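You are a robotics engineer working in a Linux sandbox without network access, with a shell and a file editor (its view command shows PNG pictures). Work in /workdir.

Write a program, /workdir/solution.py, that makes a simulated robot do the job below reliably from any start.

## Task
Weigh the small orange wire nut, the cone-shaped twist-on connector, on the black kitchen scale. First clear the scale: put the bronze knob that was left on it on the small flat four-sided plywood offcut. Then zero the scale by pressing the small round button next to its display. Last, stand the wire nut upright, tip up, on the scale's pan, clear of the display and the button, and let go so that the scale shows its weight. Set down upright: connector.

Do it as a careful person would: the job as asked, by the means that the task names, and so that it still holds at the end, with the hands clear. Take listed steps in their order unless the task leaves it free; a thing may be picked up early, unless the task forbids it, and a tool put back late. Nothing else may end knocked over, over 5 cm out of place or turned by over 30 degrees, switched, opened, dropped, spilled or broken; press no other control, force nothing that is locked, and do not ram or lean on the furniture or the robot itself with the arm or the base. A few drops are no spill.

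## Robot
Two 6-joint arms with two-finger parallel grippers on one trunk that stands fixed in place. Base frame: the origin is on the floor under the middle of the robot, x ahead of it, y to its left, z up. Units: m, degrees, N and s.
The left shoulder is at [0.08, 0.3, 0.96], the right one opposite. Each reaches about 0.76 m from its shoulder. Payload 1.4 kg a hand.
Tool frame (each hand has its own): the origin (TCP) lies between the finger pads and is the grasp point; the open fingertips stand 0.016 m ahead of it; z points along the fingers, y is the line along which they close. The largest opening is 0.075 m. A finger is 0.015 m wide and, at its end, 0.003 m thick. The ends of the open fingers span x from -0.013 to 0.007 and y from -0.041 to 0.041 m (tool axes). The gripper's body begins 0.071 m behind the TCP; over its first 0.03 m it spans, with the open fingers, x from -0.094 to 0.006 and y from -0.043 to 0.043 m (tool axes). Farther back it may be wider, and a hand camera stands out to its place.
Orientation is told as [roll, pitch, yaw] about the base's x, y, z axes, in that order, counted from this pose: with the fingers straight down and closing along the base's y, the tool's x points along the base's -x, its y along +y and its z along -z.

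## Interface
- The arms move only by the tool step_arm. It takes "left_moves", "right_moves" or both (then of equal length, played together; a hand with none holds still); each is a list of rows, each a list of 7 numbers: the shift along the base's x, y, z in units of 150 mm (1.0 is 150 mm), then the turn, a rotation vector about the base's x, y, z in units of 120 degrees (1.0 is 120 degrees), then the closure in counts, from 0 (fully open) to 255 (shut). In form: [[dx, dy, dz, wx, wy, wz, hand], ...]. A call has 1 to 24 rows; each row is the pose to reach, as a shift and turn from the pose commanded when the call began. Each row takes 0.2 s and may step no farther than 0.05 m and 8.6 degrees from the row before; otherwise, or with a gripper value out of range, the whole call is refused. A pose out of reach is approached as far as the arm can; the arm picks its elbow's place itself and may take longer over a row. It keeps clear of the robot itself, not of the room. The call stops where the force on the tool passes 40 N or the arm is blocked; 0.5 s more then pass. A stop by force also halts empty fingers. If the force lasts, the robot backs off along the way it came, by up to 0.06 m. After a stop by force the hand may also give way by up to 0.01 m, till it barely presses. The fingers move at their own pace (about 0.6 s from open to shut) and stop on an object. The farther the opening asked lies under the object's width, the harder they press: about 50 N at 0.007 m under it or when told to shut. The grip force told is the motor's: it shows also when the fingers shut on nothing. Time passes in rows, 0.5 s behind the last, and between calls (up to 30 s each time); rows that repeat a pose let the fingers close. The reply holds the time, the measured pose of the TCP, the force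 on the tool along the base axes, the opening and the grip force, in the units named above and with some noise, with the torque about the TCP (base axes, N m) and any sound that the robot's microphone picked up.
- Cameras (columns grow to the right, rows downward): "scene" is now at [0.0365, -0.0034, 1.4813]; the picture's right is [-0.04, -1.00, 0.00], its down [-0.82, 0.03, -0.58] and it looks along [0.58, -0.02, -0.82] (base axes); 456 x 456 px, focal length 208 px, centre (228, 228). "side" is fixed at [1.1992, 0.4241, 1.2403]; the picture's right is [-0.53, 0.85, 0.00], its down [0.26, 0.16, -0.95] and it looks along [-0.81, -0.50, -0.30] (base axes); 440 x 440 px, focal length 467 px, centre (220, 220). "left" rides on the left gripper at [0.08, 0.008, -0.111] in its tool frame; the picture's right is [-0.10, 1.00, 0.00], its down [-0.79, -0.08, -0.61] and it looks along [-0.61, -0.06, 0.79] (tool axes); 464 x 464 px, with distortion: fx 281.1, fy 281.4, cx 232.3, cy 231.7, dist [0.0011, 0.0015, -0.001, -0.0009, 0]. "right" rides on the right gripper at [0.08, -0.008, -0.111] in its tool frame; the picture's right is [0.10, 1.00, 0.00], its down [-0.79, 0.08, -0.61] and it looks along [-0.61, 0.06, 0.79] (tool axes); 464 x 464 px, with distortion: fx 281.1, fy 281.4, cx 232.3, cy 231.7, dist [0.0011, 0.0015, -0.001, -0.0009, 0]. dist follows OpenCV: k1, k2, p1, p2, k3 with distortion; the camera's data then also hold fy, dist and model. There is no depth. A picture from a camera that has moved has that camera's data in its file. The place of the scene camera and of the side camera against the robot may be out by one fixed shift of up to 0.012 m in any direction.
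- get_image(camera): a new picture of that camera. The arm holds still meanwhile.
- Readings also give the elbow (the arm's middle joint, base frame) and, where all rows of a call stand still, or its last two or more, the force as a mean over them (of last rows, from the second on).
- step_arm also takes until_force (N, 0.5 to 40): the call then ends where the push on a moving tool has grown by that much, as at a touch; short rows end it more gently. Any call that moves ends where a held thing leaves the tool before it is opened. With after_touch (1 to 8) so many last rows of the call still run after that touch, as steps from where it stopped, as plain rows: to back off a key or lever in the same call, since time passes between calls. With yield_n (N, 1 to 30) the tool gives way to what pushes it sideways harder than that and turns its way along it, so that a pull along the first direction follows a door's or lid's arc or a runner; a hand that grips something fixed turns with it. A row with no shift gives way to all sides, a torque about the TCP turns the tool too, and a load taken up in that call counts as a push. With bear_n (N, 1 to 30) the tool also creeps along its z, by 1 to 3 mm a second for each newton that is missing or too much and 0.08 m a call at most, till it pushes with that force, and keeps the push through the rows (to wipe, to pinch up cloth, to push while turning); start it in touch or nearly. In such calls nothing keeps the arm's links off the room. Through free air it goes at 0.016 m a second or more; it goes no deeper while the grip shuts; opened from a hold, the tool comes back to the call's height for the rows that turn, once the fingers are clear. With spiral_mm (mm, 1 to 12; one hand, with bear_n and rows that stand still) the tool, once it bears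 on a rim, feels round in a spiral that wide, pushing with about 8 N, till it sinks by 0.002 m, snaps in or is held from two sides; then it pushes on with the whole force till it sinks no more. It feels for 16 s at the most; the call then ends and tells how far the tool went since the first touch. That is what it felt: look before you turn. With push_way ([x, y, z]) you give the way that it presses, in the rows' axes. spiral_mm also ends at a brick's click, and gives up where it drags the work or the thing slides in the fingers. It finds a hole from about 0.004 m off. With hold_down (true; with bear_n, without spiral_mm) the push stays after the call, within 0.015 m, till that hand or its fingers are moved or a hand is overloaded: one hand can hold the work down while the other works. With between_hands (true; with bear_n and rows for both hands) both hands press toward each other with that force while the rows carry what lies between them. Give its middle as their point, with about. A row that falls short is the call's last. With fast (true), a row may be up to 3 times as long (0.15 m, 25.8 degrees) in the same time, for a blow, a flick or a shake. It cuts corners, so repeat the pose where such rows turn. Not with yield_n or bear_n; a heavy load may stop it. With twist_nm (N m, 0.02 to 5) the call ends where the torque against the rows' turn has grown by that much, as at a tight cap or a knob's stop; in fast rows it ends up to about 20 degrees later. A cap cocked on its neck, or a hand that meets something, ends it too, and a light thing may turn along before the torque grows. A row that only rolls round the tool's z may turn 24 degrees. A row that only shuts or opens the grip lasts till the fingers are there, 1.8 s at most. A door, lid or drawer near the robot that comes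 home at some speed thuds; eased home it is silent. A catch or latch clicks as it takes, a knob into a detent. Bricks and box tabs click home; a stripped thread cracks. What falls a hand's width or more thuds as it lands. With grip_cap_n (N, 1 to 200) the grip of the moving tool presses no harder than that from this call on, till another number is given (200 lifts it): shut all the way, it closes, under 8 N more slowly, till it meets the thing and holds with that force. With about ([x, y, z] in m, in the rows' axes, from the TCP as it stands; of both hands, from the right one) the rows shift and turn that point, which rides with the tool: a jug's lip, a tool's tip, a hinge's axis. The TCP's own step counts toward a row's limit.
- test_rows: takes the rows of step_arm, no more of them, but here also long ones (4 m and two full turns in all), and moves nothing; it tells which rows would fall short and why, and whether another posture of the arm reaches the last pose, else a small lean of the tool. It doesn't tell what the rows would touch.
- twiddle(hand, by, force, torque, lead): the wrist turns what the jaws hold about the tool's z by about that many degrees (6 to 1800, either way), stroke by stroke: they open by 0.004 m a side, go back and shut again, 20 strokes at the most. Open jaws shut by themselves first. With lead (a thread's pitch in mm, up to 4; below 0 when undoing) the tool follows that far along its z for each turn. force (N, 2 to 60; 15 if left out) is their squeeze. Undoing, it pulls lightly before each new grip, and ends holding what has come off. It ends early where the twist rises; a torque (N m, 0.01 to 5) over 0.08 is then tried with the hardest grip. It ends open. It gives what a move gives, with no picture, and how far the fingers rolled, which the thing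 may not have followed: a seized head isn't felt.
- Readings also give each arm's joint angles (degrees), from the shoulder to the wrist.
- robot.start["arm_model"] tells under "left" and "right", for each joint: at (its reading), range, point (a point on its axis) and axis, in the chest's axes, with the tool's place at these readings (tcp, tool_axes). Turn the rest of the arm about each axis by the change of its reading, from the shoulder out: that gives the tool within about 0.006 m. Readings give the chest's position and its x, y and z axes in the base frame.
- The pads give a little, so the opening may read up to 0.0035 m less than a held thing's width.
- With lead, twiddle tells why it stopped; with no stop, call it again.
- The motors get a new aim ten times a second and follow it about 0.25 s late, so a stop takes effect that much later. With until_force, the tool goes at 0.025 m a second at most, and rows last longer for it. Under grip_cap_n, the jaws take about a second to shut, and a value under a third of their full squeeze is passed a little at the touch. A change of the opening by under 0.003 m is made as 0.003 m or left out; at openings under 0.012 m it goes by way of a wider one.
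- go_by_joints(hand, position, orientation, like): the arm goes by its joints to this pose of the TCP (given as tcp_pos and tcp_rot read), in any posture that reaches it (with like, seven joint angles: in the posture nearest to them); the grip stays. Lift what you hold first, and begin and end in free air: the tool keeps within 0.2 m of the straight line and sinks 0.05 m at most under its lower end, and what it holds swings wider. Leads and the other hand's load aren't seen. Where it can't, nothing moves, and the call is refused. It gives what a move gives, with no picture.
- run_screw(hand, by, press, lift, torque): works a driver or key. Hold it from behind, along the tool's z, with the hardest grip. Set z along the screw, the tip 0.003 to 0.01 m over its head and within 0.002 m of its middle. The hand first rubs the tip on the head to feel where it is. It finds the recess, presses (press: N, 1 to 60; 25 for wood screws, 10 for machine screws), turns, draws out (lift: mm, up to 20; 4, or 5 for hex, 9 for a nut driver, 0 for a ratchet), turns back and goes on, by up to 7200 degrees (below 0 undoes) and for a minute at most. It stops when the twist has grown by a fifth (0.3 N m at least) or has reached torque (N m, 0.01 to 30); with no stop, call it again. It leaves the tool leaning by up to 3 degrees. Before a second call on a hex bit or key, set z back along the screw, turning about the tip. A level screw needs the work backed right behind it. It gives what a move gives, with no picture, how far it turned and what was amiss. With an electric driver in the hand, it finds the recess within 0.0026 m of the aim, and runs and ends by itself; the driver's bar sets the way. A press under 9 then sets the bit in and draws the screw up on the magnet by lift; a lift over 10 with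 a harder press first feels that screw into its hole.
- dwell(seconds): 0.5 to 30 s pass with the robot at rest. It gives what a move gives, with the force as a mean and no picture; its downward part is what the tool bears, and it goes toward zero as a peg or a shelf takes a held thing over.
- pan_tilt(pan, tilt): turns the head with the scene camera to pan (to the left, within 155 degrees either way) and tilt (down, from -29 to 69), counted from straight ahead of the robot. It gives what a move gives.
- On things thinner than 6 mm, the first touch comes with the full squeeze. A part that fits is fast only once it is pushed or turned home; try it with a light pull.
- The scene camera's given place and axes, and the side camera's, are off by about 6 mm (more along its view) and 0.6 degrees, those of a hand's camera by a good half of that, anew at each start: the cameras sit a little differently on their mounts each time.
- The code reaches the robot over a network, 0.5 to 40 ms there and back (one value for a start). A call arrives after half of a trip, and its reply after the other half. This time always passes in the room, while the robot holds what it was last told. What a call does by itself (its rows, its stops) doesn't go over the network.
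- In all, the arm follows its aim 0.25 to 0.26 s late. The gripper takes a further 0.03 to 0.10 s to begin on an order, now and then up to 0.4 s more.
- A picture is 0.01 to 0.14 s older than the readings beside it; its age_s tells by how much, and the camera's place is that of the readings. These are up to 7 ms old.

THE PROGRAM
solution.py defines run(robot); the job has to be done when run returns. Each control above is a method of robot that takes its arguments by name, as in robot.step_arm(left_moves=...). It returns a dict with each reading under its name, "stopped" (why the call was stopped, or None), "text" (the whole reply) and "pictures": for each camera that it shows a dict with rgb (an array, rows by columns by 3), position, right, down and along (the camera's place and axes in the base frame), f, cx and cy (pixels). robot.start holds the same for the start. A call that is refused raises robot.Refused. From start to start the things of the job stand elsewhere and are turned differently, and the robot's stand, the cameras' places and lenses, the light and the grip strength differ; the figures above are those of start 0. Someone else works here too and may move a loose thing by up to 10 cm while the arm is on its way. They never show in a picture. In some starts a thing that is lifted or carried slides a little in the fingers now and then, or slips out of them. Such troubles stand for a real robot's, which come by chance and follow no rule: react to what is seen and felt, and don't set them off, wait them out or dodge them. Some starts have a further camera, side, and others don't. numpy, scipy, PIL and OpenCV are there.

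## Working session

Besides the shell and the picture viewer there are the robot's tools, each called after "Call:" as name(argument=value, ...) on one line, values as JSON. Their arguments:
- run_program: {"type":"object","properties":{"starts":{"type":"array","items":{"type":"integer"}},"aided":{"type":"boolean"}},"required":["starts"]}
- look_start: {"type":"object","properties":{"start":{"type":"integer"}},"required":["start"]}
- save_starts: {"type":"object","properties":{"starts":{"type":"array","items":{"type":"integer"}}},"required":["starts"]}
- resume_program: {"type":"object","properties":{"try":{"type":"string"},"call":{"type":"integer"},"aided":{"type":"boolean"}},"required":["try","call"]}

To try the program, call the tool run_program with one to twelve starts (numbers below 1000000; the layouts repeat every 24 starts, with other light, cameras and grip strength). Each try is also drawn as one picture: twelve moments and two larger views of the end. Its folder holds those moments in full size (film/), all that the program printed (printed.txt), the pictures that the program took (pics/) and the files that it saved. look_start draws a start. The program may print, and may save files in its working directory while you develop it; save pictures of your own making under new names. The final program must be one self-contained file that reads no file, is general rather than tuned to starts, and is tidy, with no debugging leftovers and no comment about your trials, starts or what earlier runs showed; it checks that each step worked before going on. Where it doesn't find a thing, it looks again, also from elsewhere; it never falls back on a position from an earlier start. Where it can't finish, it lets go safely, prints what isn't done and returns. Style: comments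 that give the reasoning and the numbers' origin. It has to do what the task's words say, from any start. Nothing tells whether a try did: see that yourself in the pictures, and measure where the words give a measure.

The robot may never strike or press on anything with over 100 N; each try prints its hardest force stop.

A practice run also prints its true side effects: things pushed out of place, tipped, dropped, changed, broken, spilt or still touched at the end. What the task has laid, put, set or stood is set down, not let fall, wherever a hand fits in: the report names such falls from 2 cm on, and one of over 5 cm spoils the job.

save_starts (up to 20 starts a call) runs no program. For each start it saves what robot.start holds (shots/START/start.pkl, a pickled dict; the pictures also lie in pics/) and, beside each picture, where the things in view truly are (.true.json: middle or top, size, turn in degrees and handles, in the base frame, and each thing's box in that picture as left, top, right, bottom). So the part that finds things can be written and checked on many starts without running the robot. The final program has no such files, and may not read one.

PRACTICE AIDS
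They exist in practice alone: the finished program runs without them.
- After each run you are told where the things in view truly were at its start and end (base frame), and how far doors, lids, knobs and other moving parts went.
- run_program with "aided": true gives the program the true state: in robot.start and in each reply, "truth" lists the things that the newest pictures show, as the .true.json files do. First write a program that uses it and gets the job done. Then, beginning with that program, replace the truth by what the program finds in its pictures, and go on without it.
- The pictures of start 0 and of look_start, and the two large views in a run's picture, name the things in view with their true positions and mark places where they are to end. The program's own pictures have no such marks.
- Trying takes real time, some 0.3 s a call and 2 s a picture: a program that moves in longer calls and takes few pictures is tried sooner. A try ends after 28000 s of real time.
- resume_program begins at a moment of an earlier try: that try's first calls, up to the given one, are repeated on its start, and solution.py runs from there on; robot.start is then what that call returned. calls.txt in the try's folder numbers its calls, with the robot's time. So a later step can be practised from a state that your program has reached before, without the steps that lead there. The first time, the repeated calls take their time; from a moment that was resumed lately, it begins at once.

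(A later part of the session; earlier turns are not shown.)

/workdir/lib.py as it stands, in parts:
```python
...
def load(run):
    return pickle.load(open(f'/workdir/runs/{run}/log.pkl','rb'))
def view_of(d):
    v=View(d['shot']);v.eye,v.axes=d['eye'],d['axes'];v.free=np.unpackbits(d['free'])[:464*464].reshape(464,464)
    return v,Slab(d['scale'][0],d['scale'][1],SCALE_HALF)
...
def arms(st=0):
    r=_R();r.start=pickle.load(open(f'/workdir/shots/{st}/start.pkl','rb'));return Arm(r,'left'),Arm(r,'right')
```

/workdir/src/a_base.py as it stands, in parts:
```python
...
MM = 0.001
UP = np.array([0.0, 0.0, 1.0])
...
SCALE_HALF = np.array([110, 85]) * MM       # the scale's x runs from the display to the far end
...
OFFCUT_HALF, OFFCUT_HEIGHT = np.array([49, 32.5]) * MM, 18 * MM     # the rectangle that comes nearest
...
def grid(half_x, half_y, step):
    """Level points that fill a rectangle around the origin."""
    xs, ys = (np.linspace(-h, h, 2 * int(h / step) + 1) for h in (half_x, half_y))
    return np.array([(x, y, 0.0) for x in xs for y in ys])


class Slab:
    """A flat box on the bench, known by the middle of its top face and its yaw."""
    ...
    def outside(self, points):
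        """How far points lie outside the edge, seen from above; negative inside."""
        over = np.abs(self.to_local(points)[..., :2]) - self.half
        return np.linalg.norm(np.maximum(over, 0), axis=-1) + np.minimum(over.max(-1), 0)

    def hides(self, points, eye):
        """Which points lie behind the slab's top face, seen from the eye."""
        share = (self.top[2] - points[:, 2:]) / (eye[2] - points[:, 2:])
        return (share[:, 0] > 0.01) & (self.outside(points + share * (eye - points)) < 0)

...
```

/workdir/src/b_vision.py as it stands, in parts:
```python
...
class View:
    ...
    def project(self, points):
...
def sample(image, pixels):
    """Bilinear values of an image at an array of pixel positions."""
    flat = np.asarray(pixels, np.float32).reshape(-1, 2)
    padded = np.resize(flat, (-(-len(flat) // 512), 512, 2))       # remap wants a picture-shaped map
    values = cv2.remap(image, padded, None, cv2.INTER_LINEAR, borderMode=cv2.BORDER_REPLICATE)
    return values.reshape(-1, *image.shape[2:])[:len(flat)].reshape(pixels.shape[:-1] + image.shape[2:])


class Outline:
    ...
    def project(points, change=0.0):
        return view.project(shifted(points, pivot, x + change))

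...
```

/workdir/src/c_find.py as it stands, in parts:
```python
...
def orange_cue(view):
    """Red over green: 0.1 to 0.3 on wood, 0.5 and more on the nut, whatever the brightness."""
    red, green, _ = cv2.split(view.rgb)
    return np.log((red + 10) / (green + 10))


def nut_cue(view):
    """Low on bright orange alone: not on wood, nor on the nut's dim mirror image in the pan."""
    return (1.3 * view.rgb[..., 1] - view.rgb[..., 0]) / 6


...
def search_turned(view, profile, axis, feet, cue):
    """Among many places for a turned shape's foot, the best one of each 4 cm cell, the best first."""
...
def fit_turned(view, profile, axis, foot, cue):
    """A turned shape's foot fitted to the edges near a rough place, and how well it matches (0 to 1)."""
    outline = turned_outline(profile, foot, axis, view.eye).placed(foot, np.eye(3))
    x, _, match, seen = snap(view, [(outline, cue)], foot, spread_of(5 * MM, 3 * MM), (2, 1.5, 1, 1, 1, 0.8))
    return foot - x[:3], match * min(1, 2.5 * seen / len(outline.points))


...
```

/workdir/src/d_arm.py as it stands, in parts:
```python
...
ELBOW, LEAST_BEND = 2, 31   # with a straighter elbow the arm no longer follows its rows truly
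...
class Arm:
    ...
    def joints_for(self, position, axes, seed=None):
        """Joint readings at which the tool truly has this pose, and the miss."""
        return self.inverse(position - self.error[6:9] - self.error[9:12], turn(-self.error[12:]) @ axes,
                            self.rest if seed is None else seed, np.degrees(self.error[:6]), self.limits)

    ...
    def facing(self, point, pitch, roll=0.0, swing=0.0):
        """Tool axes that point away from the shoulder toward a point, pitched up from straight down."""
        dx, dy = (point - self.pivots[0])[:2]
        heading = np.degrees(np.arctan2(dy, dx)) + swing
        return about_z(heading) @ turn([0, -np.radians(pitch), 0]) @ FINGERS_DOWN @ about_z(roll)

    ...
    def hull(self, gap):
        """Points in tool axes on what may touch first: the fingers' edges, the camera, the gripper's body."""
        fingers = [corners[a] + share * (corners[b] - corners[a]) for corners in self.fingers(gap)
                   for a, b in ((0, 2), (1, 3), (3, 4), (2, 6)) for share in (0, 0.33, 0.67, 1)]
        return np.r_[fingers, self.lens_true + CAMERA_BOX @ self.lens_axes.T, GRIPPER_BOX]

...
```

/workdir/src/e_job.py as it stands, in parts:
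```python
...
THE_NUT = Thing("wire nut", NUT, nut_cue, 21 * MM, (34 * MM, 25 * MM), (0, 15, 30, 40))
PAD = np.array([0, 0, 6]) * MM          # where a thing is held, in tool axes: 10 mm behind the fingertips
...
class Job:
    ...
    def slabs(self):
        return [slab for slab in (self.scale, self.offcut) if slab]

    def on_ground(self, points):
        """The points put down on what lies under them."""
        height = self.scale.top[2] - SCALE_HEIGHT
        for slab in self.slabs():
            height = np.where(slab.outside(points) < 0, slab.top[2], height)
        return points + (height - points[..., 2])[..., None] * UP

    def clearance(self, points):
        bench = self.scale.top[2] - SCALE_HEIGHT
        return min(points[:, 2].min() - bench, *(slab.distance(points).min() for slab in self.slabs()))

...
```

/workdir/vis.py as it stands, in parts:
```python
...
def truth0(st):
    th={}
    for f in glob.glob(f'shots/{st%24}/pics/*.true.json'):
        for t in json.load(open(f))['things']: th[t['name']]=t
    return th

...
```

```bash
cd /workdir && cat src/e_job.py | head -330
```

```text
# ---------------------------------------------------------------- the job

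class Thing:
    """A loose thing: its shape, the cue that shows it best, and the ways to take it."""

    def __init__(self, name, profile, cue, hold, openings, tilts):
        self.name, self.profile, self.cue = name, profile, cue
        self.hold, self.openings, self.tilts = hold, openings, tilts


THE_KNOB = Thing("knob", KNOB, colour_cue, 24 * MM, (40 * MM,), (0,))
THE_NUT = Thing("wire nut", NUT, nut_cue, 21 * MM, (34 * MM, 25 * MM), (0, 15, 30, 40))
PAD = np.array([0, 0, 6]) * MM          # where a thing is held, in tool axes: 10 mm behind the fingertips
FINGERTIP = np.array([7, 0, 16]) * MM   # the lowest corner of the shut fingers
HOVER = 38 * MM                         # this far above a grasp, the whole hand passes over knob and nut
MATCH = 0.4
NEAR_PAN = np.array([-35, -40, 0]) * MM  # a place on the pan that both arms reach
HEAD_POSES = (0, 45), (8, 48), (-8, 42)
ATTEMPTS = 7


def lifted(position, axes, height):
    """A hand's place raised, and drawn back a little so that the elbow needn't stretch for it."""
    return position + height * (UP - 0.4 * unit(axes[:, 2] * [1, 1, 0]))


class Load:
    """A thing in a hand, with its foot and axis in tool axes."""

    def __init__(self, arm, thing, foot, axis):
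        self.arm, self.thing, self.taken_at = arm, thing, arm.pose()
        position, axes = self.taken_at
        # The pads bring it into the middle and square to them.
        self.foot, self.axis = (foot - position) @ axes * [1, 0, 1], unit(axis @ axes * [1, 0, 1])

    def held(self):
        return self.arm.gap > 4 * MM

    def where(self):
        position, axes = self.arm.pose()
        return position + axes @ self.foot, axes @ self.axis

    def check(self, view):
        """Notice if it has slid in the fingers, or out of them."""
        if not self.held():
            raise Failure(f"the {self.thing.name} has slipped out of the fingers")
        (foot, axis), (position, axes) = self.where(), self.arm.pose()
        foot, match = track_turned(view, self.thing.profile, axis, foot, 8 * MM, self.thing.cue(view))
        if match > MATCH - 0.05:
            self.foot = (foot - position) @ axes * [1, 0, 1]


class Job:
    def __init__(self, robot):
        self.robot = robot
        self.left, self.right = self.arms = Arm(robot, "left"), Arm(robot, "right")
        self.scale = self.offcut = self.head_view = self.load = None
        self.head_poses, self.last_seen = cycle(HEAD_POSES), {}
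        for arm in self.arms:
            arm.calibrate_lens(robot.start["pictures"][arm.side])
            raised = arm.pose()[0] + [-0.01, 0, 0.1]
            arm.anchor(arm.joints_for(raised, arm.facing(raised, 10))[0])

    # -- the room

    def park(self, arm):
        """Out of the head camera's way, clear of everything on the bench."""
        place = np.array([0.42, 0.47 * arm.sign, 1.05])
        if np.linalg.norm(arm.pose()[0] - place) > 0.06:
            arm.move(place, arm.facing(place, 25), 0.035)

    def survey(self):
        """Start afresh from a head picture; each time round, the head takes another pose."""
        for arm in self.arms:
            self.park(arm)
            arm.forget_error()
        pan, tilt = next(self.head_poses)
        self.robot.pan_tilt(pan=pan, tilt=tilt)
        self.head_view = View(self.robot.get_image(camera="scene")["pictures"]["scene"])
        self.scale = find_scale(self.head_view)

    def slabs(self):
        return [slab for slab in (self.scale, self.offcut) if slab]

    def on_ground(self, points):
        """The points put down on what lies under them."""
        height = self.scale.top[2] - SCALE_HEIGHT
        for slab in self.slabs():
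            height = np.where(slab.outside(points) < 0, slab.top[2], height)
        return points + (height - points[..., 2])[..., None] * UP

    def clearance(self, points):
        bench = self.scale.top[2] - SCALE_HEIGHT
        return min(points[:, 2].min() - bench, *(slab.distance(points).min() for slab in self.slabs()))

    def cheapest(self, arm, options, limit):
        """The best of (cost, position, axes, gap, ...), counting tight room and a stretched elbow as costs.

        None if nothing costs less than the limit.
        """
        rated, best = [], None
        for option in options:
            cost, position, axes, gap = option[:4]
            room = self.clearance(position + arm.hull(gap) @ axes.T)
            rated.append((cost + (max(0, 7 * MM - room) / (3 * MM)) ** 2, option))
        for cost, option in sorted(rated, key=lambda item: item[0]):
            if cost >= limit:
                break
            joints, miss = arm.joints_for(*option[1:3])
            cost += (max(0, 50 - joints[ELBOW]) / 14) ** 2
            if miss < 0.1 * MM and cost < limit:
                best, limit = option[1:], cost
        return best

    # -- looking

    def look(self, arm, lost=False):
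        """A hand picture. With a good view of the scale, it has to agree with the scale's known place."""
        view = arm.look(self.scale, lost)
        if view.match < 0.45 and view.seen > 90 and view.eye[2] > self.scale.top[2] + 0.05:
            self.robot.dwell(seconds=1)     # the links may not have come to rest yet
            view = arm.look(self.scale, lost=True)
            if view.match < 0.3:
                raise Failure("the scale is not where it was seen")
        return view

    def overlook(self, arm, point, swing=0):
        """A hand picture from where all within 13 cm of the point shows below the fingertips."""
        options = []
        for pitch, back in product(range(40, 62, 3), (0.125, 0.15, 0.18, 0.22)):
            axes = arm.facing(point, pitch, 0, swing)
            position = point - back * unit(axes[:, 2] * [1, 1, 0]) + 0.125 * UP
            options.append((pitch / 10 + back * 10, position, axes, FULL_GAP))
        plan = self.cheapest(arm, options, 20)
        if not plan:
            raise Failure("the arm can't get near enough for a look")
        arm.move(*plan[:2], 0.03)
        return self.look(arm, lost=True)

    def take_bearings(self, arm):
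        if self.overlook(arm, self.scale.top).match < 0.5:
            raise Failure("the scale is not where it was seen")

    def find_offcut(self):
        # Once seen, it is first sought there again: with the knob on it, the head camera hardly makes it out.
        for rough in ([self.offcut] if self.offcut else []) + offcut_guesses(self.head_view, self.scale):
            offcut, match = fit_offcut(self.overlook(self.right, rough.top), rough.both_ways(), lost=True)
            if match > 0.6:
                self.offcut = offcut
                return
        raise Failure("the offcut is nowhere to be seen")

    def spot(self, view, thing, around):
        """The best match for the thing within 13.5 cm of a point: that takes in the whole scale."""
        feet = around + grid(0.135, 0.135, 2 * MM)
        feet = self.on_ground(feet[np.linalg.norm(feet - around, axis=1) <= 0.135])
        for slab in self.slabs():   # else a thing on a slab also passes for one on the bench behind it
            feet = feet[~slab.hides(feet, view.eye)]
        cue = thing.cue(view)
        rough = search_turned(view, thing.profile, UP, feet, 1.5 * cv2.GaussianBlur(cue, (0, 0), 1))
        return max((fit_turned(view, thing.profile, UP, foot, cue) for foot in rough[:6]), key=lambda fit: fit[1])

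    def find(self, arm, thing, places):
        """Look at each of the places, and if need be again from the left and from the right."""
        for swing, place in product((0, 20, -20), places):
            foot, match = self.spot(self.overlook(arm, place, swing), thing, place)
            if match > MATCH:
                self.last_seen[thing] = foot
                return foot
        raise Failure(f"the {thing.name} is nowhere to be seen")

    # -- handling

    def plan_grasp(self, arm, thing, foot, limit):
        foot, options = self.on_ground(foot), []
        for pitch, tilt, swing in product(range(38, 72, 2), thing.tilts, (0, 20, -20)):
            if tilt < pitch - 20:
                roll = arm.sign * np.degrees(np.arcsin(np.sin(np.radians(tilt)) / np.sin(np.radians(pitch))))
                axes = arm.facing(foot, pitch, roll, swing)
                for higher, gap in product((0, 3, 6), thing.openings):
                    cost = abs(pitch - 48) / 20 + tilt / 8 + abs(swing) / 20 + higher / 4 + (gap < thing.openings[0])
                    options.append((cost, foot + (thing.hold + higher * MM) * UP - axes @ PAD, axes, gap))
        plan = self.cheapest(arm, options, limit)
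        return plan and (plan[0] - foot, *plan[1:])

    def close_in(self, arm, thing, foot, offset, axes, heights):
        """Come down to foot + offset by stages, with a look at the thing after each."""
        for height in heights:
            arm.reach(lifted(foot + offset, axes, height), axes, 0.02 if height >= HOVER else 0.008, 2 * MM + height / 8)
            view = self.look(arm)
            foot, match = track_turned(view, thing.profile, UP, foot, 12 * MM, thing.cue(view))
            if match < MATCH - 0.05:
                raise Failure(f"the {thing.name} is no longer where it was seen")
            if height == heights[-1] and np.linalg.norm(lifted(foot + offset, axes, height) - arm.pose()[0]) < 3 * MM:
                break
        return foot

    def withdraw(self, arm):
        position, axes = arm.pose()
        arm.move(lifted(position, axes, 0.045), axes, 0.012)

    def pick(self, arm, thing, foot, plan):
        if not plan:
            raise Failure(f"the {thing.name} is out of reach")
        offset, axes, gap = plan
        arm.grip(gap)
        foot = self.close_in(arm, thing, foot, offset, axes, (HOVER, 12 * MM, 0, 0, 0))
        self.load = Load(arm, thing, foot, UP)
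        arm.grip(0)
        if not self.load.held():
            raise Failure(f"the fingers have missed the {thing.name}")

    def plan_place(self, spots):
        load, options = self.load, []
        for (cost, spot), pitch in product(spots, range(34, 64, 2)):
            axes = load.arm.facing(spot, pitch)
            lean = np.degrees(np.arccos(min(1, axes[2] @ load.axis)))
            options.append((cost + (lean / 5) ** 2, spot - axes @ load.foot, axes, 30 * MM, spot))
        plan = self.cheapest(load.arm, options, 40)
        if not plan:
            raise Failure(f"the place for the {load.thing.name} is out of reach")
        return plan[3], plan[1]

    def carry(self, spot, axes):
        """Bring the load over a spot, just clear of scale and offcut. Returns a picture from there."""
        load, arm, level = self.load, self.load.arm, self.scale.top[2] + 14 * MM
        for place, turned in ((load.where()[0], arm.pose()[1]), (spot, axes)):
            arm.reach(lifted(place - turned @ load.foot, turned, level - place[2]), turned, 0.012, 4 * MM)
            view = self.look(arm)
            load.check(view)
        return view

    def set_down(self, position, axes):
        """The soft arm, aimed 3 mm too low, presses with about 1 N: the load stands before it's let go."""
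        arm = self.load.arm
        arm.reach(position + 4 * MM * UP, axes, 0.005, 2.5 * MM)
        arm.reach(position - 3 * MM * UP, axes, 0.003, 1.5 * MM, tries=2)
        self.release()

    def release(self):
        load, self.load = self.load, None
        self.last_seen[load.thing] = self.on_ground(load.where()[0])
        load.arm.grip(34 * MM)
        self.withdraw(load.arm)

    def drag(self, arm, thing, foot, goal):
        """Pull a thing that is too far to be gripped nearer, with the flat of a finger on its top."""
        options = []
        for pitch, depth in product((70, 74, 78), (8 * MM, 12 * MM, 16 * MM)):
            axes = arm.facing(foot, pitch, 74 * arm.sign)
            position = foot + (thing.profile[-1, 0] + 6 * MM) * UP - depth * axes[:, 2]
            options.append(((depth - 8 * MM) / (3 * MM) + (78 - pitch) / 16, position, axes, 0))
        plan = self.cheapest(arm, options, 15)
        if not plan:
            raise Failure(f"the {thing.name} is out of reach")
        offset, axes = plan[0] - foot, plan[1]
        arm.grip(0)
        foot = self.close_in(arm, thing, foot, offset, axes, (HOVER, 8 * MM, 8 * MM, 8 * MM))
        pressed, way = foot + offset - 9 * MM * UP, goal - foot
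        way = unit(way * [1, 1, 0]) * min(np.linalg.norm(way), 0.1)
        arm.reach(pressed, axes, 0.004, 1.5 * MM, tries=2)
        arm.move(pressed + way, axes, 0.005)
        self.withdraw(arm)

    def drag_knob(self, foot):
        arm = min(self.arms, key=lambda arm: np.linalg.norm(foot - arm.pivots[0]))
        if arm is self.left:
            self.park(self.right)
            self.take_bearings(arm)
        self.drag(arm, THE_KNOB, foot, self.scale.to_world(NEAR_PAN))
        if arm is self.left:
            self.overlook(arm, self.scale.top)
            self.park(arm)

    def back_off(self):
        """After a trouble: what is still in a hand goes back to where it was taken, and low hands rise."""
        if self.load and self.load.held():
            position, axes = self.load.taken_at
            height = max(0, self.load.arm.pose()[0][2] - position[2])
            self.load.arm.move(position + height * UP, axes, 0.012)
            self.set_down(position, axes)
        elif self.load:
            self.release()
        for arm in self.arms:
            for _ in range(3):
                if self.scale and arm.pose()[0][2] < self.scale.top[2] + 0.08:
                    self.withdraw(arm)

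    # -- the three steps; each begins with a fresh look, so that it can be begun again

    def clear_scale(self):
        arm = self.right
        self.take_bearings(arm)
        self.find_offcut()
        places = [self.scale.top, self.last_seen.get(THE_KNOB, (self.scale.top + self.offcut.top) / 2)]
        foot = self.find(arm, THE_KNOB, places)
        if self.offcut.outside(foot) > -12 * MM:
            for _ in range(3):
                plan = self.plan_grasp(arm, THE_KNOB, foot, 4)
                if plan:
                    break
                self.drag_knob(foot)
                foot = self.find(arm, THE_KNOB, places)
            self.pick(arm, THE_KNOB, foot, plan)
            spot, axes = self.plan_place([(0, self.offcut.top)])
            self.offcut, match = fit_offcut(self.carry(spot, axes), [self.offcut], lost=True)
            if match < 0.45:
                raise Failure("the offcut is no longer where it was seen")
            self.set_down(self.offcut.top - axes @ self.load.foot, axes)
            view = self.overlook(arm, self.offcut.top)
            self.offcut, match = fit_offcut(view, [self.offcut], lost=True)
            foot, knob_match = self.spot(view, THE_KNOB, self.offcut.top)
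            if match < 0.55 or knob_match < MATCH or self.offcut.outside(foot) > -12 * MM:
                raise Failure("the knob does not stand on the offcut")

    def tare(self):
        arm, button = self.right, self.scale.to_world(BUTTON_AT)
        self.take_bearings(arm)
        options = [(abs(pitch - 36) / 10, lifted(button - axes @ FINGERTIP, axes, 0.03), axes, 0)
                   for pitch in range(30, 56, 2) for axes in [arm.facing(button, pitch)]]
        plan = self.cheapest(arm, options, 10)
        if not plan:
            raise Failure("the button is out of reach")
        axes = plan[1]
        touch = button - axes @ FINGERTIP
        arm.grip(0)
        arm.move(*plan[:2])
        for depth in (4 * MM, 9 * MM, 15 * MM):
            for _ in range(2):
                self.look(arm)
```

```bash
cd /workdir && cat src/e_job.py | tail -n +331; cat dev.py; cat build.sh lg.sh res.py
```

```text
                arm.reach(touch + 12 * MM * UP, axes, 0.006, 2.5 * MM)
            arm.move(touch - depth * UP, axes, 0.003)
            clicked = "click" in arm.reply["text"]
            arm.move(*plan[:2], 0.01)
            if clicked:
                return
        raise Failure("the button did not click")

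    def weigh(self):
        arm = self.left
        self.park(self.right)
        self.take_bearings(arm)
        pan = Slab(self.scale.to_world(PAN_AT), self.scale.yaw, PAN_HALF)
        foot = self.find(arm, THE_NUT, nut_guesses(self.head_view, self.scale) + [self.last_seen.get(THE_NUT, pan.top)])
        if pan.outside(foot) > -15 * MM:
            self.pick(arm, THE_NUT, foot, self.plan_grasp(arm, THE_NUT, foot, 15))
            spot, axes = self.plan_place([((np.linalg.norm(at) / (30 * MM)) ** 2, pan.to_world(at))
                                          for at in grid(45 * MM, 45 * MM, 15 * MM)])
            self.carry(spot, axes)
            self.set_down(spot - axes @ self.load.foot, axes)
            if pan.outside(self.find(arm, THE_NUT, [spot])) > -15 * MM:
                raise Failure("the wire nut does not stand on the pan")


def run(robot):
    job = Job(robot)
    steps = [("put the knob on the offcut", job.clear_scale), ("zero the scale", job.tare),
             ("stand the wire nut on the pan", job.weigh)]
    troubles = 0
    while steps and troubles < ATTEMPTS:
        try:
            job.back_off()
            job.survey()
            while steps:
                steps[0][1]()
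                steps, troubles = steps[1:], 0
        except (Failure, robot.Refused) as trouble:
            print(f"Trying to {steps[0][0]}: {trouble}.")
            troubles += 1
    for name, _ in steps:
        print(f"Not done: {name}.")
    job.back_off()
    for arm in job.arms:
        job.park(arm)


# ======================= development only =======================
import pickle as _pk, time as _tm
np.set_printoptions(suppress=True,linewidth=220,precision=1)
_LOG=[];_J=[];_F=open('dev.txt','w');_S=[None]
def log(*a): print(*a,file=_F,flush=True)
_NM={'bronze cabinet knob':'knob','wire connector':'nut','plywood offcut':'offcut','kitchen scale':'scale'}
class _Spy:
    def __init__(s,r): s._r=r;s.start=r.start;s.Refused=r.Refused;s.n=0;s.truth={};s.fresh=set();_S[0]=s
    def __getattr__(s,name):
        f=getattr(s._r,name)
        def g(**k):
            r=f(**k);s.n+=1
            if r.get('truth'):s.fresh=set()
            for t in r.get('truth') or []:
                n=_NM.get(t['name'])
                if n:
                    s.fresh.add(n);o=s.truth.get(n);s.truth[n]=t
                    if o is None or np.linalg.norm(np.subtract(o['centre'],t['centre']))>.0025 or abs(o['tilt']-t['tilt'])>3:log('  TRUTH',s.n,n,np.array(t['centre'])*1e3,'tilt',t['tilt'],'yaw',t['yaw'])
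            snd=[l for l in r['text'].split('\n') if any(w in l.lower() for w in('sound','heard','short','reach','microph','left the','slip'))]
            if r.get('stopped') or snd: log('  !! call',s.n,name,r.get('stopped'),snd)
            if name=='get_image':_LOG.append(dict(n=s.n,cam=k['camera'],shot=r['pictures'][k['camera']],truth=r.get('truth'),marks=[],fits=[]))
            return r
        return g
_look=Arm.look
def _look2(s,scale,lost=False):
    v=_look(s,scale,lost);p,a=s.pose();pr,ar,_=s.forward(s.joints);_S.append(scale)
    _LOG[-1].update(eye=v.eye,axes=v.axes,free=np.packbits(v.free),tool=(p,a),gap=s.gap,scale=(scale.top,scale.yaw))
    _LOG[-1]['marks'].append(v.project(np.concatenate([o.points for o in scale_outlines(scale,v.eye)])))
    log('look',s.robot.n,s.side[0],'tcp',p*1e3,'corr',(p-pr)*1e3,np.degrees(turn_between(ar,a)),'m %.2f n %d'%(v.match,v.seen),'gap %.1f'%(s.gap*1e3))
    return v
Arm.look=_look2
_play=Arm.play
def _play2(s,path,**k):
    q0,a0=s.joints,s.aim_joints;r=_play(s,path,**k);_J.append(dict(n=s.robot.n,side=s.side,q0=q0,a0=a0,path=np.array(path),q=s.joints,F=s.reply[s.side+'_contact_force'],gap=s.gap,t=s.reply['t']));return r
Arm.play=_play2
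_E=[];_move=Arm.move
def _move2(s,p,a,*x,**k):
    r=_move(s,p,a,*x,**k);_E.append(np.round((s.pose()[0]-p)*1e3).astype(int));return r
Arm.move=_move2
_reach=Arm.reach
def _reach2(s,p,a,*x,**k):
    _E.clear();r=_reach(s,p,a,*x,**k)
    log('reach',s.robot.n,s.side[0],p*1e3,'err',*_E,'elbow %.0f'%s.joints[2],'Fz',s.reply[s.side+'_contact_force'][2],'gap %.1f'%(s.gap*1e3));return r
Arm.reach=_reach2
def _err(name,point,up=0):
    s=_S[0]
    if name not in s.truth or 'scale' not in s.truth:return ''
    sc=_S[-1];t=s.truth[name]
    return 'ERR %s%s'%(sc.to_local(point+up)*1e3-(np.array(t['centre'])-s.truth['scale']['centre']-[0,0,.009])*1e3,'' if name in s.fresh else ' (old)')
def _note(kind,view,profile,axis,foot,m):
    name='knob' if profile is KNOB else 'nut'
    _LOG[-1]['marks'].append(view.project(foot+turned_outline(profile,foot,axis,view.eye).points));_LOG[-1]['fits'].append((kind,name,foot,axis,m))
    log('  ',kind,name,foot*1e3,'m %.2f'%m,_err(name,foot,axis*profile[-1,0]/2))
_track=track_turned
def track_turned(view,profile,axis,foot,*a):
    r=_track(view,profile,axis,foot,*a);_note('track',view,profile,axis,*r[:2]);return r
_fo=fit_offcut
def fit_offcut(view,*a,**k):
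    o,m=_fo(view,*a,**k)
    if view.free.mean()<.9:
        _LOG[-1]['marks'].append(view.project(offcut_outline(o,view.eye).points));log('   offcut',o.top*1e3,'yaw %.1f m %.2f'%(o.yaw,m),_err('offcut',o.top,-.009*UP))
    return o,m
def _wrap(name,after=None,before=None):
    f=getattr(Job,name)
    def g(s,*a,**k):
        if before:log('==',name,before(s,*a,**k))
        r=f(s,*a,**k)
        if after:after(s,r,*a,**k)
        return r
    setattr(Job,name,g)
def _ang(a):return 'pitch %.0f beta %.0f'%(np.degrees(np.arccos(-a[2,2])),np.degrees(np.arcsin(a[2,1])))
for _n in('clear_scale','tare','weigh','drag_knob','release','pick','carry'):_wrap(_n,before=lambda *a,**k:'')
_wrap('survey',lambda s,r:log('== survey',s.scale.top*1e3,'%.1f'%s.scale.yaw))
_wrap('spot',lambda s,r,v,th,*a:_note('spot',v,th.profile,UP,*r))
_wrap('plan_grasp',lambda s,r,arm,*a:log('== plan',arm.side,r and (r[0]*1e3,_ang(r[1]),r[2])))
_wrap('plan_place',lambda s,r,*a:log('== place',s.load.arm.side,_ang(r[1]),r[0]*1e3))
_run=run
def run(robot):
    t=_tm.time()
    try: _run(_Spy(robot))
    finally: _pk.dump(_LOG,open('log.pkl','wb'));_pk.dump(_J,open('joints.pkl','wb'));log('cpu',_tm.process_time(),'wall',_tm.time()-t)
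#!/bin/sh
# usage: build.sh [extra files]; always appends the dev logger
cd /workdir && cat src/[a-y]_*.py "$@" dev.py > solution.py && python -m py_compile solution.py
#!/bin/sh
sed 's/  */ /g;s/corr.*\] m/m/' runs/$1/dev.txt | cut -c1-${W:-120}
import sys,re,glob,os,pickle,numpy as np
# one line per try: events and the last truths
for d in sorted(glob.glob('runs/%s_*'%sys.argv[1]),key=lambda s:int(s.split('start')[1])):
    L=open(d+'/dev.txt').read().split('\n');ev=[];last={}
    for l in L:
        m=re.match(r'  TRUTH (\d+) (\w+) (\[.*\]) tilt (\S+)',l)
        if m:last[m[2]]=(m[3],m[4])
        if l.startswith('== ') and l.split()[1] in('pick','drag_knob','tare','carry'):ev.append(l.split()[1][0])
        if '!!' in l and 'click' not in l:ev.append('<'+l.strip()[3:70]+'>')
        if 'click' in l:ev.append('*')
        m=re.match(r'   (track|spot) (\w+) .* m (\S+)',l)
        if m and float(m[3])<.42:ev.append('(%s%s %s)'%(m[1][0],m[2][0],m[3]))
    print(d[5:],''.join(ev),'| tilt',[last.get(k,('',''))[1] for k in('knob','nut')],open(d+'/printed.txt').read().strip()[:200],L[-2][:9] if L[-2].startswith('cpu') else '')
```

```bash
cd /workdir && cat t24.py mkspots.py lib.py exp5.py; ls; ls runs
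```

```text
from lib import *
O=pickle.load(open('spots.pkl','rb'));job=Job.__new__(Job)
def rg(v):return np.log((v.rgb[...,1]+20)/(v.rgb[...,0]+20))
C={'knob':colour_cue,'nut':nut_cue,'nut2':lambda v:2*nut_cue(v),'rg':lambda v:rg(v)/.05,'mix':lambda v:rg(v)/.08+nut_cue(v)}
for cn in sys.argv[1:]:
  R=[];thing=THE_KNOB if cn=='knob' else THE_NUT
  for o in O:
    if (o['name']=='knob')!=(cn=='knob') or o['run']<'011':continue
    v,job.scale=view_of(o['d']);job.offcut=Slab(*o['offcut'],OFFCUT_HALF)
    around=job.scale.top if job.scale.outside(o['true'])<0 else o['true'];radius=.135
    feet=around+grid(radius,radius,2*MM);feet=job.on_ground(feet[np.linalg.norm(feet-around,axis=1)<=radius]);cue=C[cn](v)
    for s in job.slabs():feet=feet[~s.hides(feet,v.eye)]
    rough=search_turned(v,thing.profile,UP,feet,1.5*cv2.GaussianBlur(cue,(0,0),1))
    fits=[fit_turned(v,thing.profile,UP,f,cue) for f in rough[:6]]
    e=[np.linalg.norm(f[0]-o['true']) for f in fits]
    T=max([(f[1],-k) for k,(f,x) in enumerate(zip(fits,e)) if x<.025],default=(0,0));Fa=max([(f[1],k) for k,(f,x) in enumerate(zip(fits,e)) if x>=.05],default=(0,0))
    R.append((T[0],-T[1],Fa[0],o['run'].split('start')[1]+'/%d'%o['d']['n']))
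  print(cn,len(R),'true',' '.join('%.2f'%r[0] for r in sorted(R)[:8]),'med %.2f'%np.median([r[0] for r in R]),'false',' '.join('%.2f'%r[2] for r in sorted(R,key=lambda r:-r[2])[:6]),'med %.2f'%np.median([r[2] for r in R]),'margin',' '.join('%s %.2f'%(r[3],r[0]-r[2]) for r in sorted(R,key=lambda r:r[0]-r[2])[:3]),'rank',max(r[1] for r in R),flush=True)
from lib import *
import re
out=[]
for f in sorted(glob.glob('runs/*/log.pkl')):
    run=f.split('/')[1]
    if int(run[:3])<9:continue
    st=int(run.split('start')[1]);t0=truth0(st)
    for d in load(run):
        for kind,name,foot,axis,m in d['fits']:
            if kind!='spot':continue
            T={t['name']:t for t in d['truth'] or []};t=T.get({'knob':'bronze cabinet knob','nut':'wire connector'}[name])
            if t is None:print('no truth',run,d['n'],name,m);continue
            sc=Slab(*d['scale'],SCALE_HALF);S=np.array(t0['kitchen scale']['centre'])+[0,0,.009]
            true=sc.to_world(np.array(t['centre'])-S-[0,0,t['size'][2]/2]);oc=sc.to_world(np.array(t0['plywood offcut']['centre'])-S+[0,0,.009])
            out.append(dict(run=run,name=name,true=true,tilt=t['tilt'],offcut=(oc,t0['plywood offcut']['yaw']),found=foot,m=m,d={k:d[k] for k in('n','shot','eye','axes','free','scale')}))
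pickle.dump(out,open('spots.pkl','wb'));print(len(out))
ims=[]
for o in out:
    if o['name']!='knob':continue
    v,sc=view_of(o['d']);u=v.project(o['true']+.012*UP);M=np.array([[-1.3,0,50+1.3*u[0]],[0,-1.3,50+1.3*u[1]]])
    im=cv2.warpAffine(o['d']['shot']['rgb'],M,(100,100),flags=cv2.INTER_CUBIC);cv2.putText(im,'%s %.2f'%(o['run'].split('start')[1],o['m']),(2,12),0,.4,(255,255,0));ims.append(im)
tile(ims,'v/m.png',12)
import pickle,time,sys,glob
for _f in sorted(glob.glob('/workdir/src/[a-y]_*.py')):exec(compile(open(_f).read(),_f,'exec'))
from vis import truth,tile,free_mask,truth0
np.set_printoptions(suppress=True,linewidth=200,precision=1)
def load(run):
    return pickle.load(open(f'/workdir/runs/{run}/log.pkl','rb'))
def view_of(d):
    v=View(d['shot']);v.eye,v.axes=d['eye'],d['axes'];v.free=np.unpackbits(d['free'])[:464*464].reshape(464,464)
    return v,Slab(d['scale'][0],d['scale'][1],SCALE_HALF)
class _R: pass
def arms(st=0):
    r=_R();r.start=pickle.load(open(f'/workdir/shots/{st}/start.pkl','rb'));return Arm(r,'left'),Arm(r,'right')

def run(robot):
    job=Job(robot);arm=job.left;job.survey();job.take_bearings(arm)
    foot=job.find(arm,THE_NUT,nut_guesses(job.head_view,job.scale))
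    for k in range(3):
        try:
            job.drag(arm,THE_NUT,foot,foot+.04*unit(arm.pivots[0]-foot))
        except Failure as e:print(e);job.back_off()
        foot=job.find(arm,THE_NUT,[foot])
__pycache__
build.sh
cal.pkl
dev.py
exp0.py
exp1.py
exp2.py
exp3.py
exp4.py
exp5.py
explib.py
heads.pkl
kin.py
lg.sh
lib.py
mkheads.py
mkspots.py
mont.py
moves.py
pics
poses.pkl
res.py
runs
scenes.pkl
shots
show.py
solution.py
spots.pkl
src
src_v1
start0
summ.py
t1.py
t10.py
t11.py
t12.py
t13.py
t14.py
t15.py
t16.py
t17.py
t18.py
t19.py
t2.py
t20.py
t21.py
t22.py
t23.py
t24.py
t25.py
t26.py
t27.py
t28.py
t29.py
t3.py
t30.py
t31.py
t32.py
t33.py
t4.py
t5.py
t6.py
t7.py
t8.py
t9.py
v
vis.py
003_start0
004_start0
004_start13
004_start18
004_start3
004_start7
005_start1
005_start4
006_start0
007_start4
008_start13
009_start0
009_start1
009_start4
010_start0
011_start2
011_start3
011_start5
011_start6
011_start7
011_start8
012_start10
012_start11
012_start12
012_start13
012_start14
012_start15
012_start16
012_start17
012_start18
012_start19
012_start20
012_start9
013_start36
013_start38
013_start41
013_start45
013_start46
013_start47
014_start65
015_start65
```

```bash
cd /workdir && cat > t34.py <<'E'
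from lib import *
O=pickle.load(open('spots.pkl','rb'));job=Job.__new__(Job);thing=THE_NUT
T=[];F=[]
for o in O:
    if o['name']=='knob':continue
    v,job.scale=view_of(o['d']);job.offcut=Slab(*o['offcut'],OFFCUT_HALF)
    around=job.scale.top if job.scale.outside(o['true'])<0 else o['true'];radius=.135
    feet=around+grid(radius,radius,2*MM);feet=job.on_ground(feet[np.linalg.norm(feet-around,axis=1)<=radius]);cue=nut_cue(v)
    for s in job.slabs():feet=feet[~s.hides(feet,v.eye)]
    rough=search_turned(v,thing.profile,UP,feet,1.5*cv2.GaussianBlur(cue,(0,0),1));oc=orange_cue(v)
    for f in rough[:6]:
        foot,m=fit_turned(v,thing.profile,UP,f,cue);e=np.linalg.norm(foot-o['true'])
        px=v.project(foot+np.linspace(5,22,8)[:,None]*MM*UP);val=np.median(sample(oc,px));bg=np.median(oc[v.free>0])
        if e<.025:T.append((m,val,bg))
        elif e>.05:F.append((m,val,bg))
T=np.array(T);F=np.array(F);np.set_printoptions(precision=2)
print(len(T),len(F));print('true low match',T[np.argsort(T[:,0])[:10]].T);print('true low orange',T[np.argsort(T[:,1])[:10]].T)
print('false hi match',F[np.argsort(-F[:,0])[:10]].T);print('false hi orange',F[np.argsort(-F[:,1])[:10]].T)
E
python t34.py
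```

```text
170 177
true low match [[0.1  0.12 0.16 0.18 0.19 0.19 0.2  0.21 0.21 0.21]
 [0.45 0.16 0.36 0.55 0.53 0.27 0.72 0.55 0.42 0.65]
 [0.21 0.07 0.21 0.06 0.11 0.13 0.2  0.13 0.11 0.13]]
true low orange [[0.22 0.12 0.19 0.3  0.29 0.3  0.16 0.36 0.39 0.73]
 [0.04 0.16 0.27 0.3  0.33 0.35 0.36 0.37 0.37 0.37]
 [0.11 0.07 0.13 0.14 0.13 0.12 0.21 0.11 0.11 0.11]]
false hi match [[0.49 0.47 0.39 0.39 0.33 0.33 0.31 0.3  0.29 0.29]
 [0.5  0.48 0.56 0.61 0.11 0.12 0.15 0.19 0.17 0.21]
 [0.12 0.12 0.1  0.1  0.06 0.06 0.09 0.1  0.12 0.14]]
false hi orange [[0.39 0.39 0.49 0.47 0.13 0.19 0.16 0.06 0.14 0.15]
 [0.61 0.56 0.5  0.48 0.31 0.3  0.26 0.26 0.26 0.24]
 [0.1  0.1  0.12 0.12 0.21 0.12 0.21 0.17 0.21 0.14]]
```

```bash
cd /workdir && cat > t35.py <<'E'
from lib import *
L,R=arms(0);job=Job.__new__(Job);job.scale=Slab([.65,0,.898],0,SCALE_HALF);job.offcut=None
def cost(arm,foot,hold,gap):
    best=(99,)
    for pitch,higher in product(range(38,72,2),(-3,0,3,6)):
        axes=arm.facing(foot,pitch);p=foot+(hold+higher*MM)*UP-axes@PAD
        room=job.clearance(p+arm.hull(gap)@axes.T);j,miss=arm.joints_for(p,axes)
        if miss>1e-4:continue
        c=abs(pitch-48)/20+abs(higher)/4+(max(0,7*MM-room)/(3*MM))**2+(max(0,50-j[ELBOW])/14)**2
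        best=min(best,(round(c,2),pitch,higher,round(room*1e3,1),round(j[ELBOW])))
    return best
for r in np.arange(.56,.705,.01):
    foot=np.array([.08+r,.3,.88]);print('%.2f'%r,cost(L,foot,.021,.034))
E
python t35.py; ./lg.sh 015_start65 | grep -E "TRUTH|spot|reach" | head -50
```

```text
0.56 (0.0, 48, 0, np.float64(9.1), 81)
0.57 (0.0, 48, 0, np.float64(9.1), 77)
0.58 (0.0, 48, 0, np.float64(9.1), 73)
0.59 (0.0, 48, 0, np.float64(9.1), 69)
0.60 (0.0, 48, 0, np.float64(9.1), 64)
0.61 (0.0, 48, 0, np.float64(9.1), 59)
0.62 (0.0, 48, 0, np.float64(9.1), 53)
0.63 (np.float64(0.09), 48, 0, np.float64(9.1), 46)
0.64 (0.2, 52, 0, np.float64(9.3), 51)
0.65 (np.float64(0.3), 54, 0, np.float64(9.5), 49)
0.66 (np.float64(0.7), 54, 0, np.float64(9.5), 41)
0.67 (np.float64(1.85), 56, 3, np.float64(7.1), 38)
0.68 (np.float64(3.94), 58, 6, np.float64(4.4), 35)
0.69 (np.float64(11.48), 60, 6, np.float64(-1.2), 31)
0.70 (np.float64(45.41), 64, 6, np.float64(-12.5), 36)
 TRUTH 1 knob [765. 23. 911.] tilt 0 yaw 77.0
 TRUTH 1 offcut [ 630. -139. 889.] tilt 0 yaw 123.0
 TRUTH 1 nut [794. 314. 892.] tilt 0 yaw -121.0
 TRUTH 1 scale [700. 50. 889.] tilt 0 yaw -90.0
 spot nut [794.7 329.5 876.7] m 0.52 ERR [3.2 6.2 0.4]
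 TRUTH 12 nut [735. 304. 892.] tilt 0 yaw -71.0
reach 13 l [771.8 328.6 947.9] err [-2 1 -1] elbow 61 Fz 0.9 gap 0.0
 spot nut [731.7 319.2 876.8] m 0.34 ERR [-0.7 5.4 0.5]
 spot nut [733.8 319.1 876.6] m 0.40 ERR [1.4 5.3 0.3]
 spot nut [730.1 317.2 877.3] m 0.67 ERR [-2.3 3.4 1. ]
reach 24 l [707.1 316.6 948. ] err [-2 2 -4] elbow 91 Fz 1.0 gap 0.0
reach 26 l [716.9 314.2 920.7] err [-1 1 -2] elbow 88 Fz 1.0 gap 0.0
reach 30 l [716.3 314.3 921.4] err [ 2 -1 3] [-1 4 -1] [ 0 0 -1] elbow 88 Fz -0.7 gap 0.0
reach 33 l [719.7 314.3 905.4] err [ 1 -1 7] [2 1 7] elbow 87 Fz 3.6 gap 0.0
 TRUTH 34 nut [713. 304. 892.] tilt 0 yaw -73.0
 spot nut [713.3 319.7 876.2] m 0.33 ERR [ 2.9 5.7 -0.1]
 spot nut [710.1 319.5 877.2] m 0.37 ERR [-0.3 5.5 0.9]
 spot nut [712.7 317.5 876.7] m 0.42 ERR [2.4 3.5 0.4]
reach 45 l [689.9 316.9 947.9] err [-1 1 0] elbow 94 Fz 1.8 gap 0.0
reach 49 l [700.8 313. 918. ] err [-1 1 -4] [ 1 -1 3] [0 1 0] elbow 91 Fz -0.5 gap 0.0
reach 52 l [701.7 313.7 922. ] err [-1 -1 -6] [ 1 1 -1] elbow 91 Fz -2.4 gap 0.0
reach 55 l [704. 314.7 905.5] err [1 0 7] [ 2 -1 6] elbow 91 Fz 3.5 gap 0.0
 TRUTH 56 nut [689. 308. 893.] tilt 0 yaw -73.0
 spot nut [685. 323.4 877.1] m 0.38 ERR [-1.5 5.2 0.8]
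 spot nut [686.1 323.6 876.4] m 0.41 ERR [-0.3 5.4 0.1]
```

```bash
cd /workdir && cat > t36.py <<'E'
from lib import *
for st in range(24):
    t=truth0(st);S=np.array(t['kitchen scale']['centre'])
    print(st,S[:2]*1e3,*[(n[:6]+' '+str(np.round((np.array(t[n]['centre'])-S)[:2]*1e3).astype(int))) for n in('wire connector','bronze cabinet knob','plywood offcut') if n in t])
print([ (n,np.round((np.array(v['centre'])-S)*1e3).astype(int).tolist()) for n,v in t.items()])
E
python t36.py; python - <<'E'
import glob,re
for f in sorted(glob.glob('/workdir/runs/01*/dev.txt')):
    L=[l.split() for l in open(f).read().replace('[',' ').replace(']',' ').split('\n') if 'TRUTH' in l]
    S=[l for l in L if l[2]=='scale'];N=[l for l in L if l[2]=='nut' and float(l[5])<894]
    if S and len(N)>1:
        P=[(float(n[3])-float(S[0][3]),float(n[4])-float(S[0][4])) for n in N]
        if abs(P[0][0]-P[1][0])+abs(P[0][1]-P[1][1])>30:print(f.split('/')[-2],P[:2])
E
```

```text
0 [650.   0.] wire c [ 51 257] bronze [ 8 44] plywoo [   8 -272]
1 [650.   0.] wire c [-34 125] bronze [-47 -51] plywoo [-148 -206]
2 [650. -50.] wire c [ 20 315] bronze [ 23 -48] plywoo [ -47 -320]
3 [650. 100.] wire c [ 81 112] bronze [-44 -55] plywoo [   3 -207]
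4 [650.   0.] wire c [ 88 182] bronze [-28  -5] plywoo [  22 -175]
5 [650.  50.] wire c [ 74 282] bronze [89 -7] plywoo [-134 -188]
6 [650.   0.] wire c [-52 109] bronze [-54  60] plywoo [ -78 -261]
7 [650.  50.] wire c [ 65 191] bronze [-26  14] plywoo [  -2 -164]
8 [650.  50.] wire c [ 62 199] bronze [-33 -10] plywoo [ -46 -196]
9 [650.  50.] wire c [ 48 176] bronze [-32   9] plywoo [ -73 -206]
10 [650.   0.] wire c [ -7 171] bronze [-19  12] plywoo [  44 -235]
11 [650.   0.] wire c [ -2 130] bronze [32 68] plywoo [  -6 -237]
12 [650.  50.] wire c [-36 106] bronze [-31 -54] plywoo [ -52 -307]
13 [650.   0.] wire c [ -5 222] bronze [ 28 -37] plywoo [  32 -168]
14 [650. -50.] wire c [ 72 297] bronze [ 6 12] plywoo [ -79 -300]
15 [650.  50.] wire c [  5 180] bronze [ 10 -26] plywoo [ -73 -211]
16 [ 650. -100.] wire c [ 49 197] bronze [-31   4] plywoo [  30 -165]
17 [700.  50.] wire c [ 94 264] bronze [ 65 -27] plywoo [ -70 -189]
18 [650. -50.] wire c [-64 145] bronze [23 42] plywoo [-105 -168]
19 [650.  50.] wire c [-70 251] bronze [-27 -43] plywoo [-107 -238]
20 [650.  50.] wire c [-81 159] bronze [-35  41] plywoo [  18 -252]
21 [650.  50.] wire c [-25 275] bronze [15 14] plywoo [  26 -215]
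22 [650.   0.] wire c [ -8 186] bronze [-12  -8] plywoo [ -41 -262]
23 [650.   0.] wire c [-36 158] bronze [ 18 -34] plywoo [-131 -236]
012_start16 [(49.0, 197.0), (-24.0, 202.0)]
013_start41 [(94.0, 264.0), (64.0, 341.0)]
015_start65 [(94.0, 264.0), (35.0, 254.0)]Traceback (most recent call last):
  File "/workdir/t36.py", line 5, in <module>
    print([ (n,np.round((np.array(v['centre'])-S)*1e3).astype(int).tolist()) for n,v in t.items()])
                                  ~^^^^^^^^^^
KeyError: 'centre'
```

```bash
cd /workdir && for r in 009_start1 011_start3 011_start6 012_start12 012_start11 013_start36; do echo $r; ./lg.sh $r | sed -n '/== weigh/,$p' | grep -E "^==|TRUTH" | head -12; done; cat > t36.py <<'E'
from lib import *
L,R=arms(0);job=Job.__new__(Job);job.offcut=None
def cost(arm,foot,hold,gaps):
    best=(99,)
    for pitch,higher,swing,gap in product(range(38,72,2),(0,3,6),(0,20,-20),gaps):
        axes=arm.facing(foot,pitch,0,swing);p=foot+(hold+higher*MM)*UP-axes@PAD
        room=job.clearance(p+arm.hull(gap)@axes.T)
        c=abs(pitch-48)/20+abs(higher)/4+(max(0,7*MM-room)/(3*MM))**2+abs(swing)/20+(gap<gaps[0])
        if c>best[0]:continue
        j,miss=arm.joints_for(p,axes)
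        if miss>1e-4:continue
        c+=(max(0,50-j[ELBOW])/14)**2
        best=min(best,(float(round(c,2)),pitch,higher,swing,gap,float(round(room*1e3,1)),round(j[ELBOW])))
    return best
for st in range(24):
    t=truth0(st);S=np.array(t['kitchen scale']['centre']);job.scale=Slab(S+[0,0,.009],0,SCALE_HALF)
    foot=np.array(t['wire connector']['centre']);foot[2]=.88
    print(st,np.round((foot-S)[:2]*1e3),'r %.3f'%np.hypot(foot[0]-.08,foot[1]-.3),cost(L,foot,.021,(.034,)),cost(L,foot,.021,(.034,.025)))
E
python t36.py
```

```text
009_start1
== weigh 
== survey [657.3 4.9 897.4] -0.4
== plan left (array([-4.2, 1.3, 25.1]), 'pitch 47 beta 0', 0.034)
== pick 
 TRUTH 61 nut [541. 161. 892.] tilt 0 yaw -176.0
== plan left (array([-4.2, 1.1, 25.1]), 'pitch 47 beta 0', 0.034)
== pick 
== place left ('pitch 49 beta 0', array([645.3, 5. , 897.4]))
== carry 
 TRUTH 74 nut [542. 160. 922.] tilt 0 yaw -177.0
 TRUTH 76 nut [636. -1. 928.] tilt 3 yaw 172.0
 TRUTH 78 nut [632. 1. 911.] tilt 0 yaw 172.0
011_start3
== weigh 
== survey [659.3 102.5 882.7] -0.2
== plan left (array([-4.9, 0.6, 24.4]), 'pitch 56 beta 0', 0.034)
== pick 
== place left ('pitch 55 beta 0', array([677.3, 102.4, 882.7]))
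== carry 
 TRUTH 66 nut [721. 214. 919.] tilt 0 yaw 158.0
 TRUTH 68 nut [664. 103. 922.] tilt 1 yaw 148.0
 TRUTH 70 nut [667. 101. 919.] tilt 0 yaw 148.0
 TRUTH 71 nut [666. 99. 911.] tilt 1 yaw 148.0
== release 
== park 
011_start6
== weigh 
== survey [650.9 2.8 875.2] -0.1
== plan left (array([-4.1, 1.4, 25.1]), 'pitch 47 beta 0', 0.034)
== pick 
== place left ('pitch 49 beta 0', array([653.9, 2.8, 875.2]))
== carry 
 TRUTH 69 nut [587. 112. 922.] tilt 0 yaw -135.0
 TRUTH 71 nut [646. -1. 925.] tilt 2 yaw -142.0
 TRUTH 73 nut [648. -1. 911.] tilt 1 yaw -142.0
 TRUTH 74 nut [652. -3. 928.] tilt 3 yaw -142.0
 TRUTH 75 nut [651. -2. 911.] tilt 2 yaw -142.0
 TRUTH 77 nut [648. -1. 911.] tilt 2 yaw -142.0
012_start12
012_start11
== weigh 
== survey [660.6 8.1 900.4] -0.5
== plan left (array([-4.3, 1.1, 25. ]), 'pitch 48 beta 0', 0.034)
== pick 
== place left pitch 52 beta 0 [663.7 23. 900.4]
== carry 
 TRUTH 84 nut [637. 133. 921.] tilt 0 yaw 76.0
 TRUTH 86 nut [647. 21. 924.] tilt 4 yaw 67.0
 TRUTH 88 nut [647. 18. 917.] tilt 4 yaw 67.0
 TRUTH 89 nut [648. 16. 911.] tilt 3 yaw 67.0
== release 
013_start36
== weigh 
== survey [655.9 48.5 888.4] -0.4
== plan left (array([-4.3, 1.1, 25. ]), 'pitch 48 beta 0', 0.025)
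== pick 
== place left pitch 50 beta 0 [658.9 48.4 888.4]
== carry 
 TRUTH 84 nut [603. 159. 922.] tilt 0 yaw 95.0
 TRUTH 86 nut [645. 52. 922.] tilt 1 yaw 87.0
 TRUTH 88 nut [650. 50. 915.] tilt 1 yaw 87.0
 TRUTH 89 nut [651. 49. 911.] tilt 2 yaw 87.0
 TRUTH 90 nut [654. 48. 911.] tilt 3 yaw 87.0
== release 
0 [ 51. 257.] r 0.622 (0.0, 48, 0, 0, 0.034, 9.1, 51) (0.0, 48, 0, 0, 0.034, 9.1, 51)
1 [-34. 125.] r 0.564 (0.0, 48, 0, 0, 0.034, 9.1, 80) (0.0, 48, 0, 0, 0.034, 9.1, 80)
2 [ 20. 315.] r 0.591 (0.0, 48, 0, 0, 0.034, 9.1, 68) (0.0, 48, 0, 0, 0.034, 9.1, 68)
3 [ 81. 112.] r 0.657 (0.51, 54, 0, 0, 0.034, 6.6, 44) (0.51, 54, 0, 0, 0.034, 6.6, 44)
4 [ 88. 182.] r 0.668 (1.66, 56, 3, 0, 0.034, 7.1, 40) (1.66, 56, 3, 0, 0.034, 7.1, 40)
5 [ 74. 282.] r 0.645 (0.24, 52, 0, 0, 0.034, 9.3, 47) (0.24, 52, 0, 0, 0.034, 9.3, 47)
6 [-52. 109.] r 0.552 (0.85, 48, 0, 0, 0.034, 4.2, 85) (0.85, 48, 0, 0, 0.034, 4.2, 85)
7 [ 65. 191.] r 0.638 (0.17, 50, 0, 0, 0.034, 9.2, 46) (0.17, 50, 0, 0, 0.034, 9.2, 46)
8 [ 62. 199.] r 0.634 (0.1, 50, 0, 0, 0.034, 9.2, 49) (0.1, 50, 0, 0, 0.034, 9.2, 49)
9 [ 48. 176.] r 0.622 (0.0, 48, 0, 0, 0.034, 9.1, 51) (0.0, 48, 0, 0, 0.034, 9.1, 51)
10 [ -7. 171.] r 0.578 (0.0, 48, 0, 0, 0.034, 9.1, 74) (0.0, 48, 0, 0, 0.034, 9.1, 74)
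11 [ -2. 130.] r 0.593 (0.0, 48, 0, 0, 0.034, 9.1, 68) (0.0, 48, 0, 0, 0.034, 9.1, 68)
12 [-36. 106.] r 0.553 (3.88, 38, 0, 0, 0.034, 1.5, 65) (1.32, 48, 0, 0, 0.025, 5.3, 84)
13 [ -5. 222.] r 0.570 (0.0, 48, 0, 0, 0.034, 9.1, 77) (0.0, 48, 0, 0, 0.034, 9.1, 77)
14 [ 72. 297.] r 0.644 (0.23, 52, 0, 0, 0.034, 9.3, 48) (0.23, 52, 0, 0, 0.034, 9.3, 48)
15 [  5. 180.] r 0.579 (0.0, 48, 0, 0, 0.034, 9.1, 74) (0.0, 48, 0, 0, 0.034, 9.1, 74)
16 [ 49. 197.] r 0.651 (0.31, 54, 0, 0, 0.034, 9.5, 49) (0.31, 54, 0, 0, 0.034, 9.5, 49)
17 [ 94. 264.] r 0.714 (99,) (99,)
18 [-64. 145.] r 0.546 (0.0, 48, 0, 0, 0.034, 9.1, 87) (0.0, 48, 0, 0, 0.034, 9.1, 87)
19 [-70. 251.] r 0.500 (0.0, 48, 0, 0, 0.034, 9.1, 101) (0.0, 48, 0, 0, 0.034, 9.1, 101)
20 [-81. 159.] r 0.497 (0.0, 48, 0, 0, 0.034, 9.1, 102) (0.0, 48, 0, 0, 0.034, 9.1, 102)
21 [-25. 275.] r 0.546 (0.0, 48, 0, 0, 0.034, 9.1, 86) (0.0, 48, 0, 0, 0.034, 9.1, 86)
22 [ -8. 186.] r 0.573 (0.0, 48, 0, 0, 0.034, 9.1, 76) (0.0, 48, 0, 0, 0.034, 9.1, 76)
23 [-36. 158.] r 0.553 (0.0, 48, 0, 0, 0.034, 9.1, 84) (0.0, 48, 0, 0, 0.034, 9.1, 84)
```

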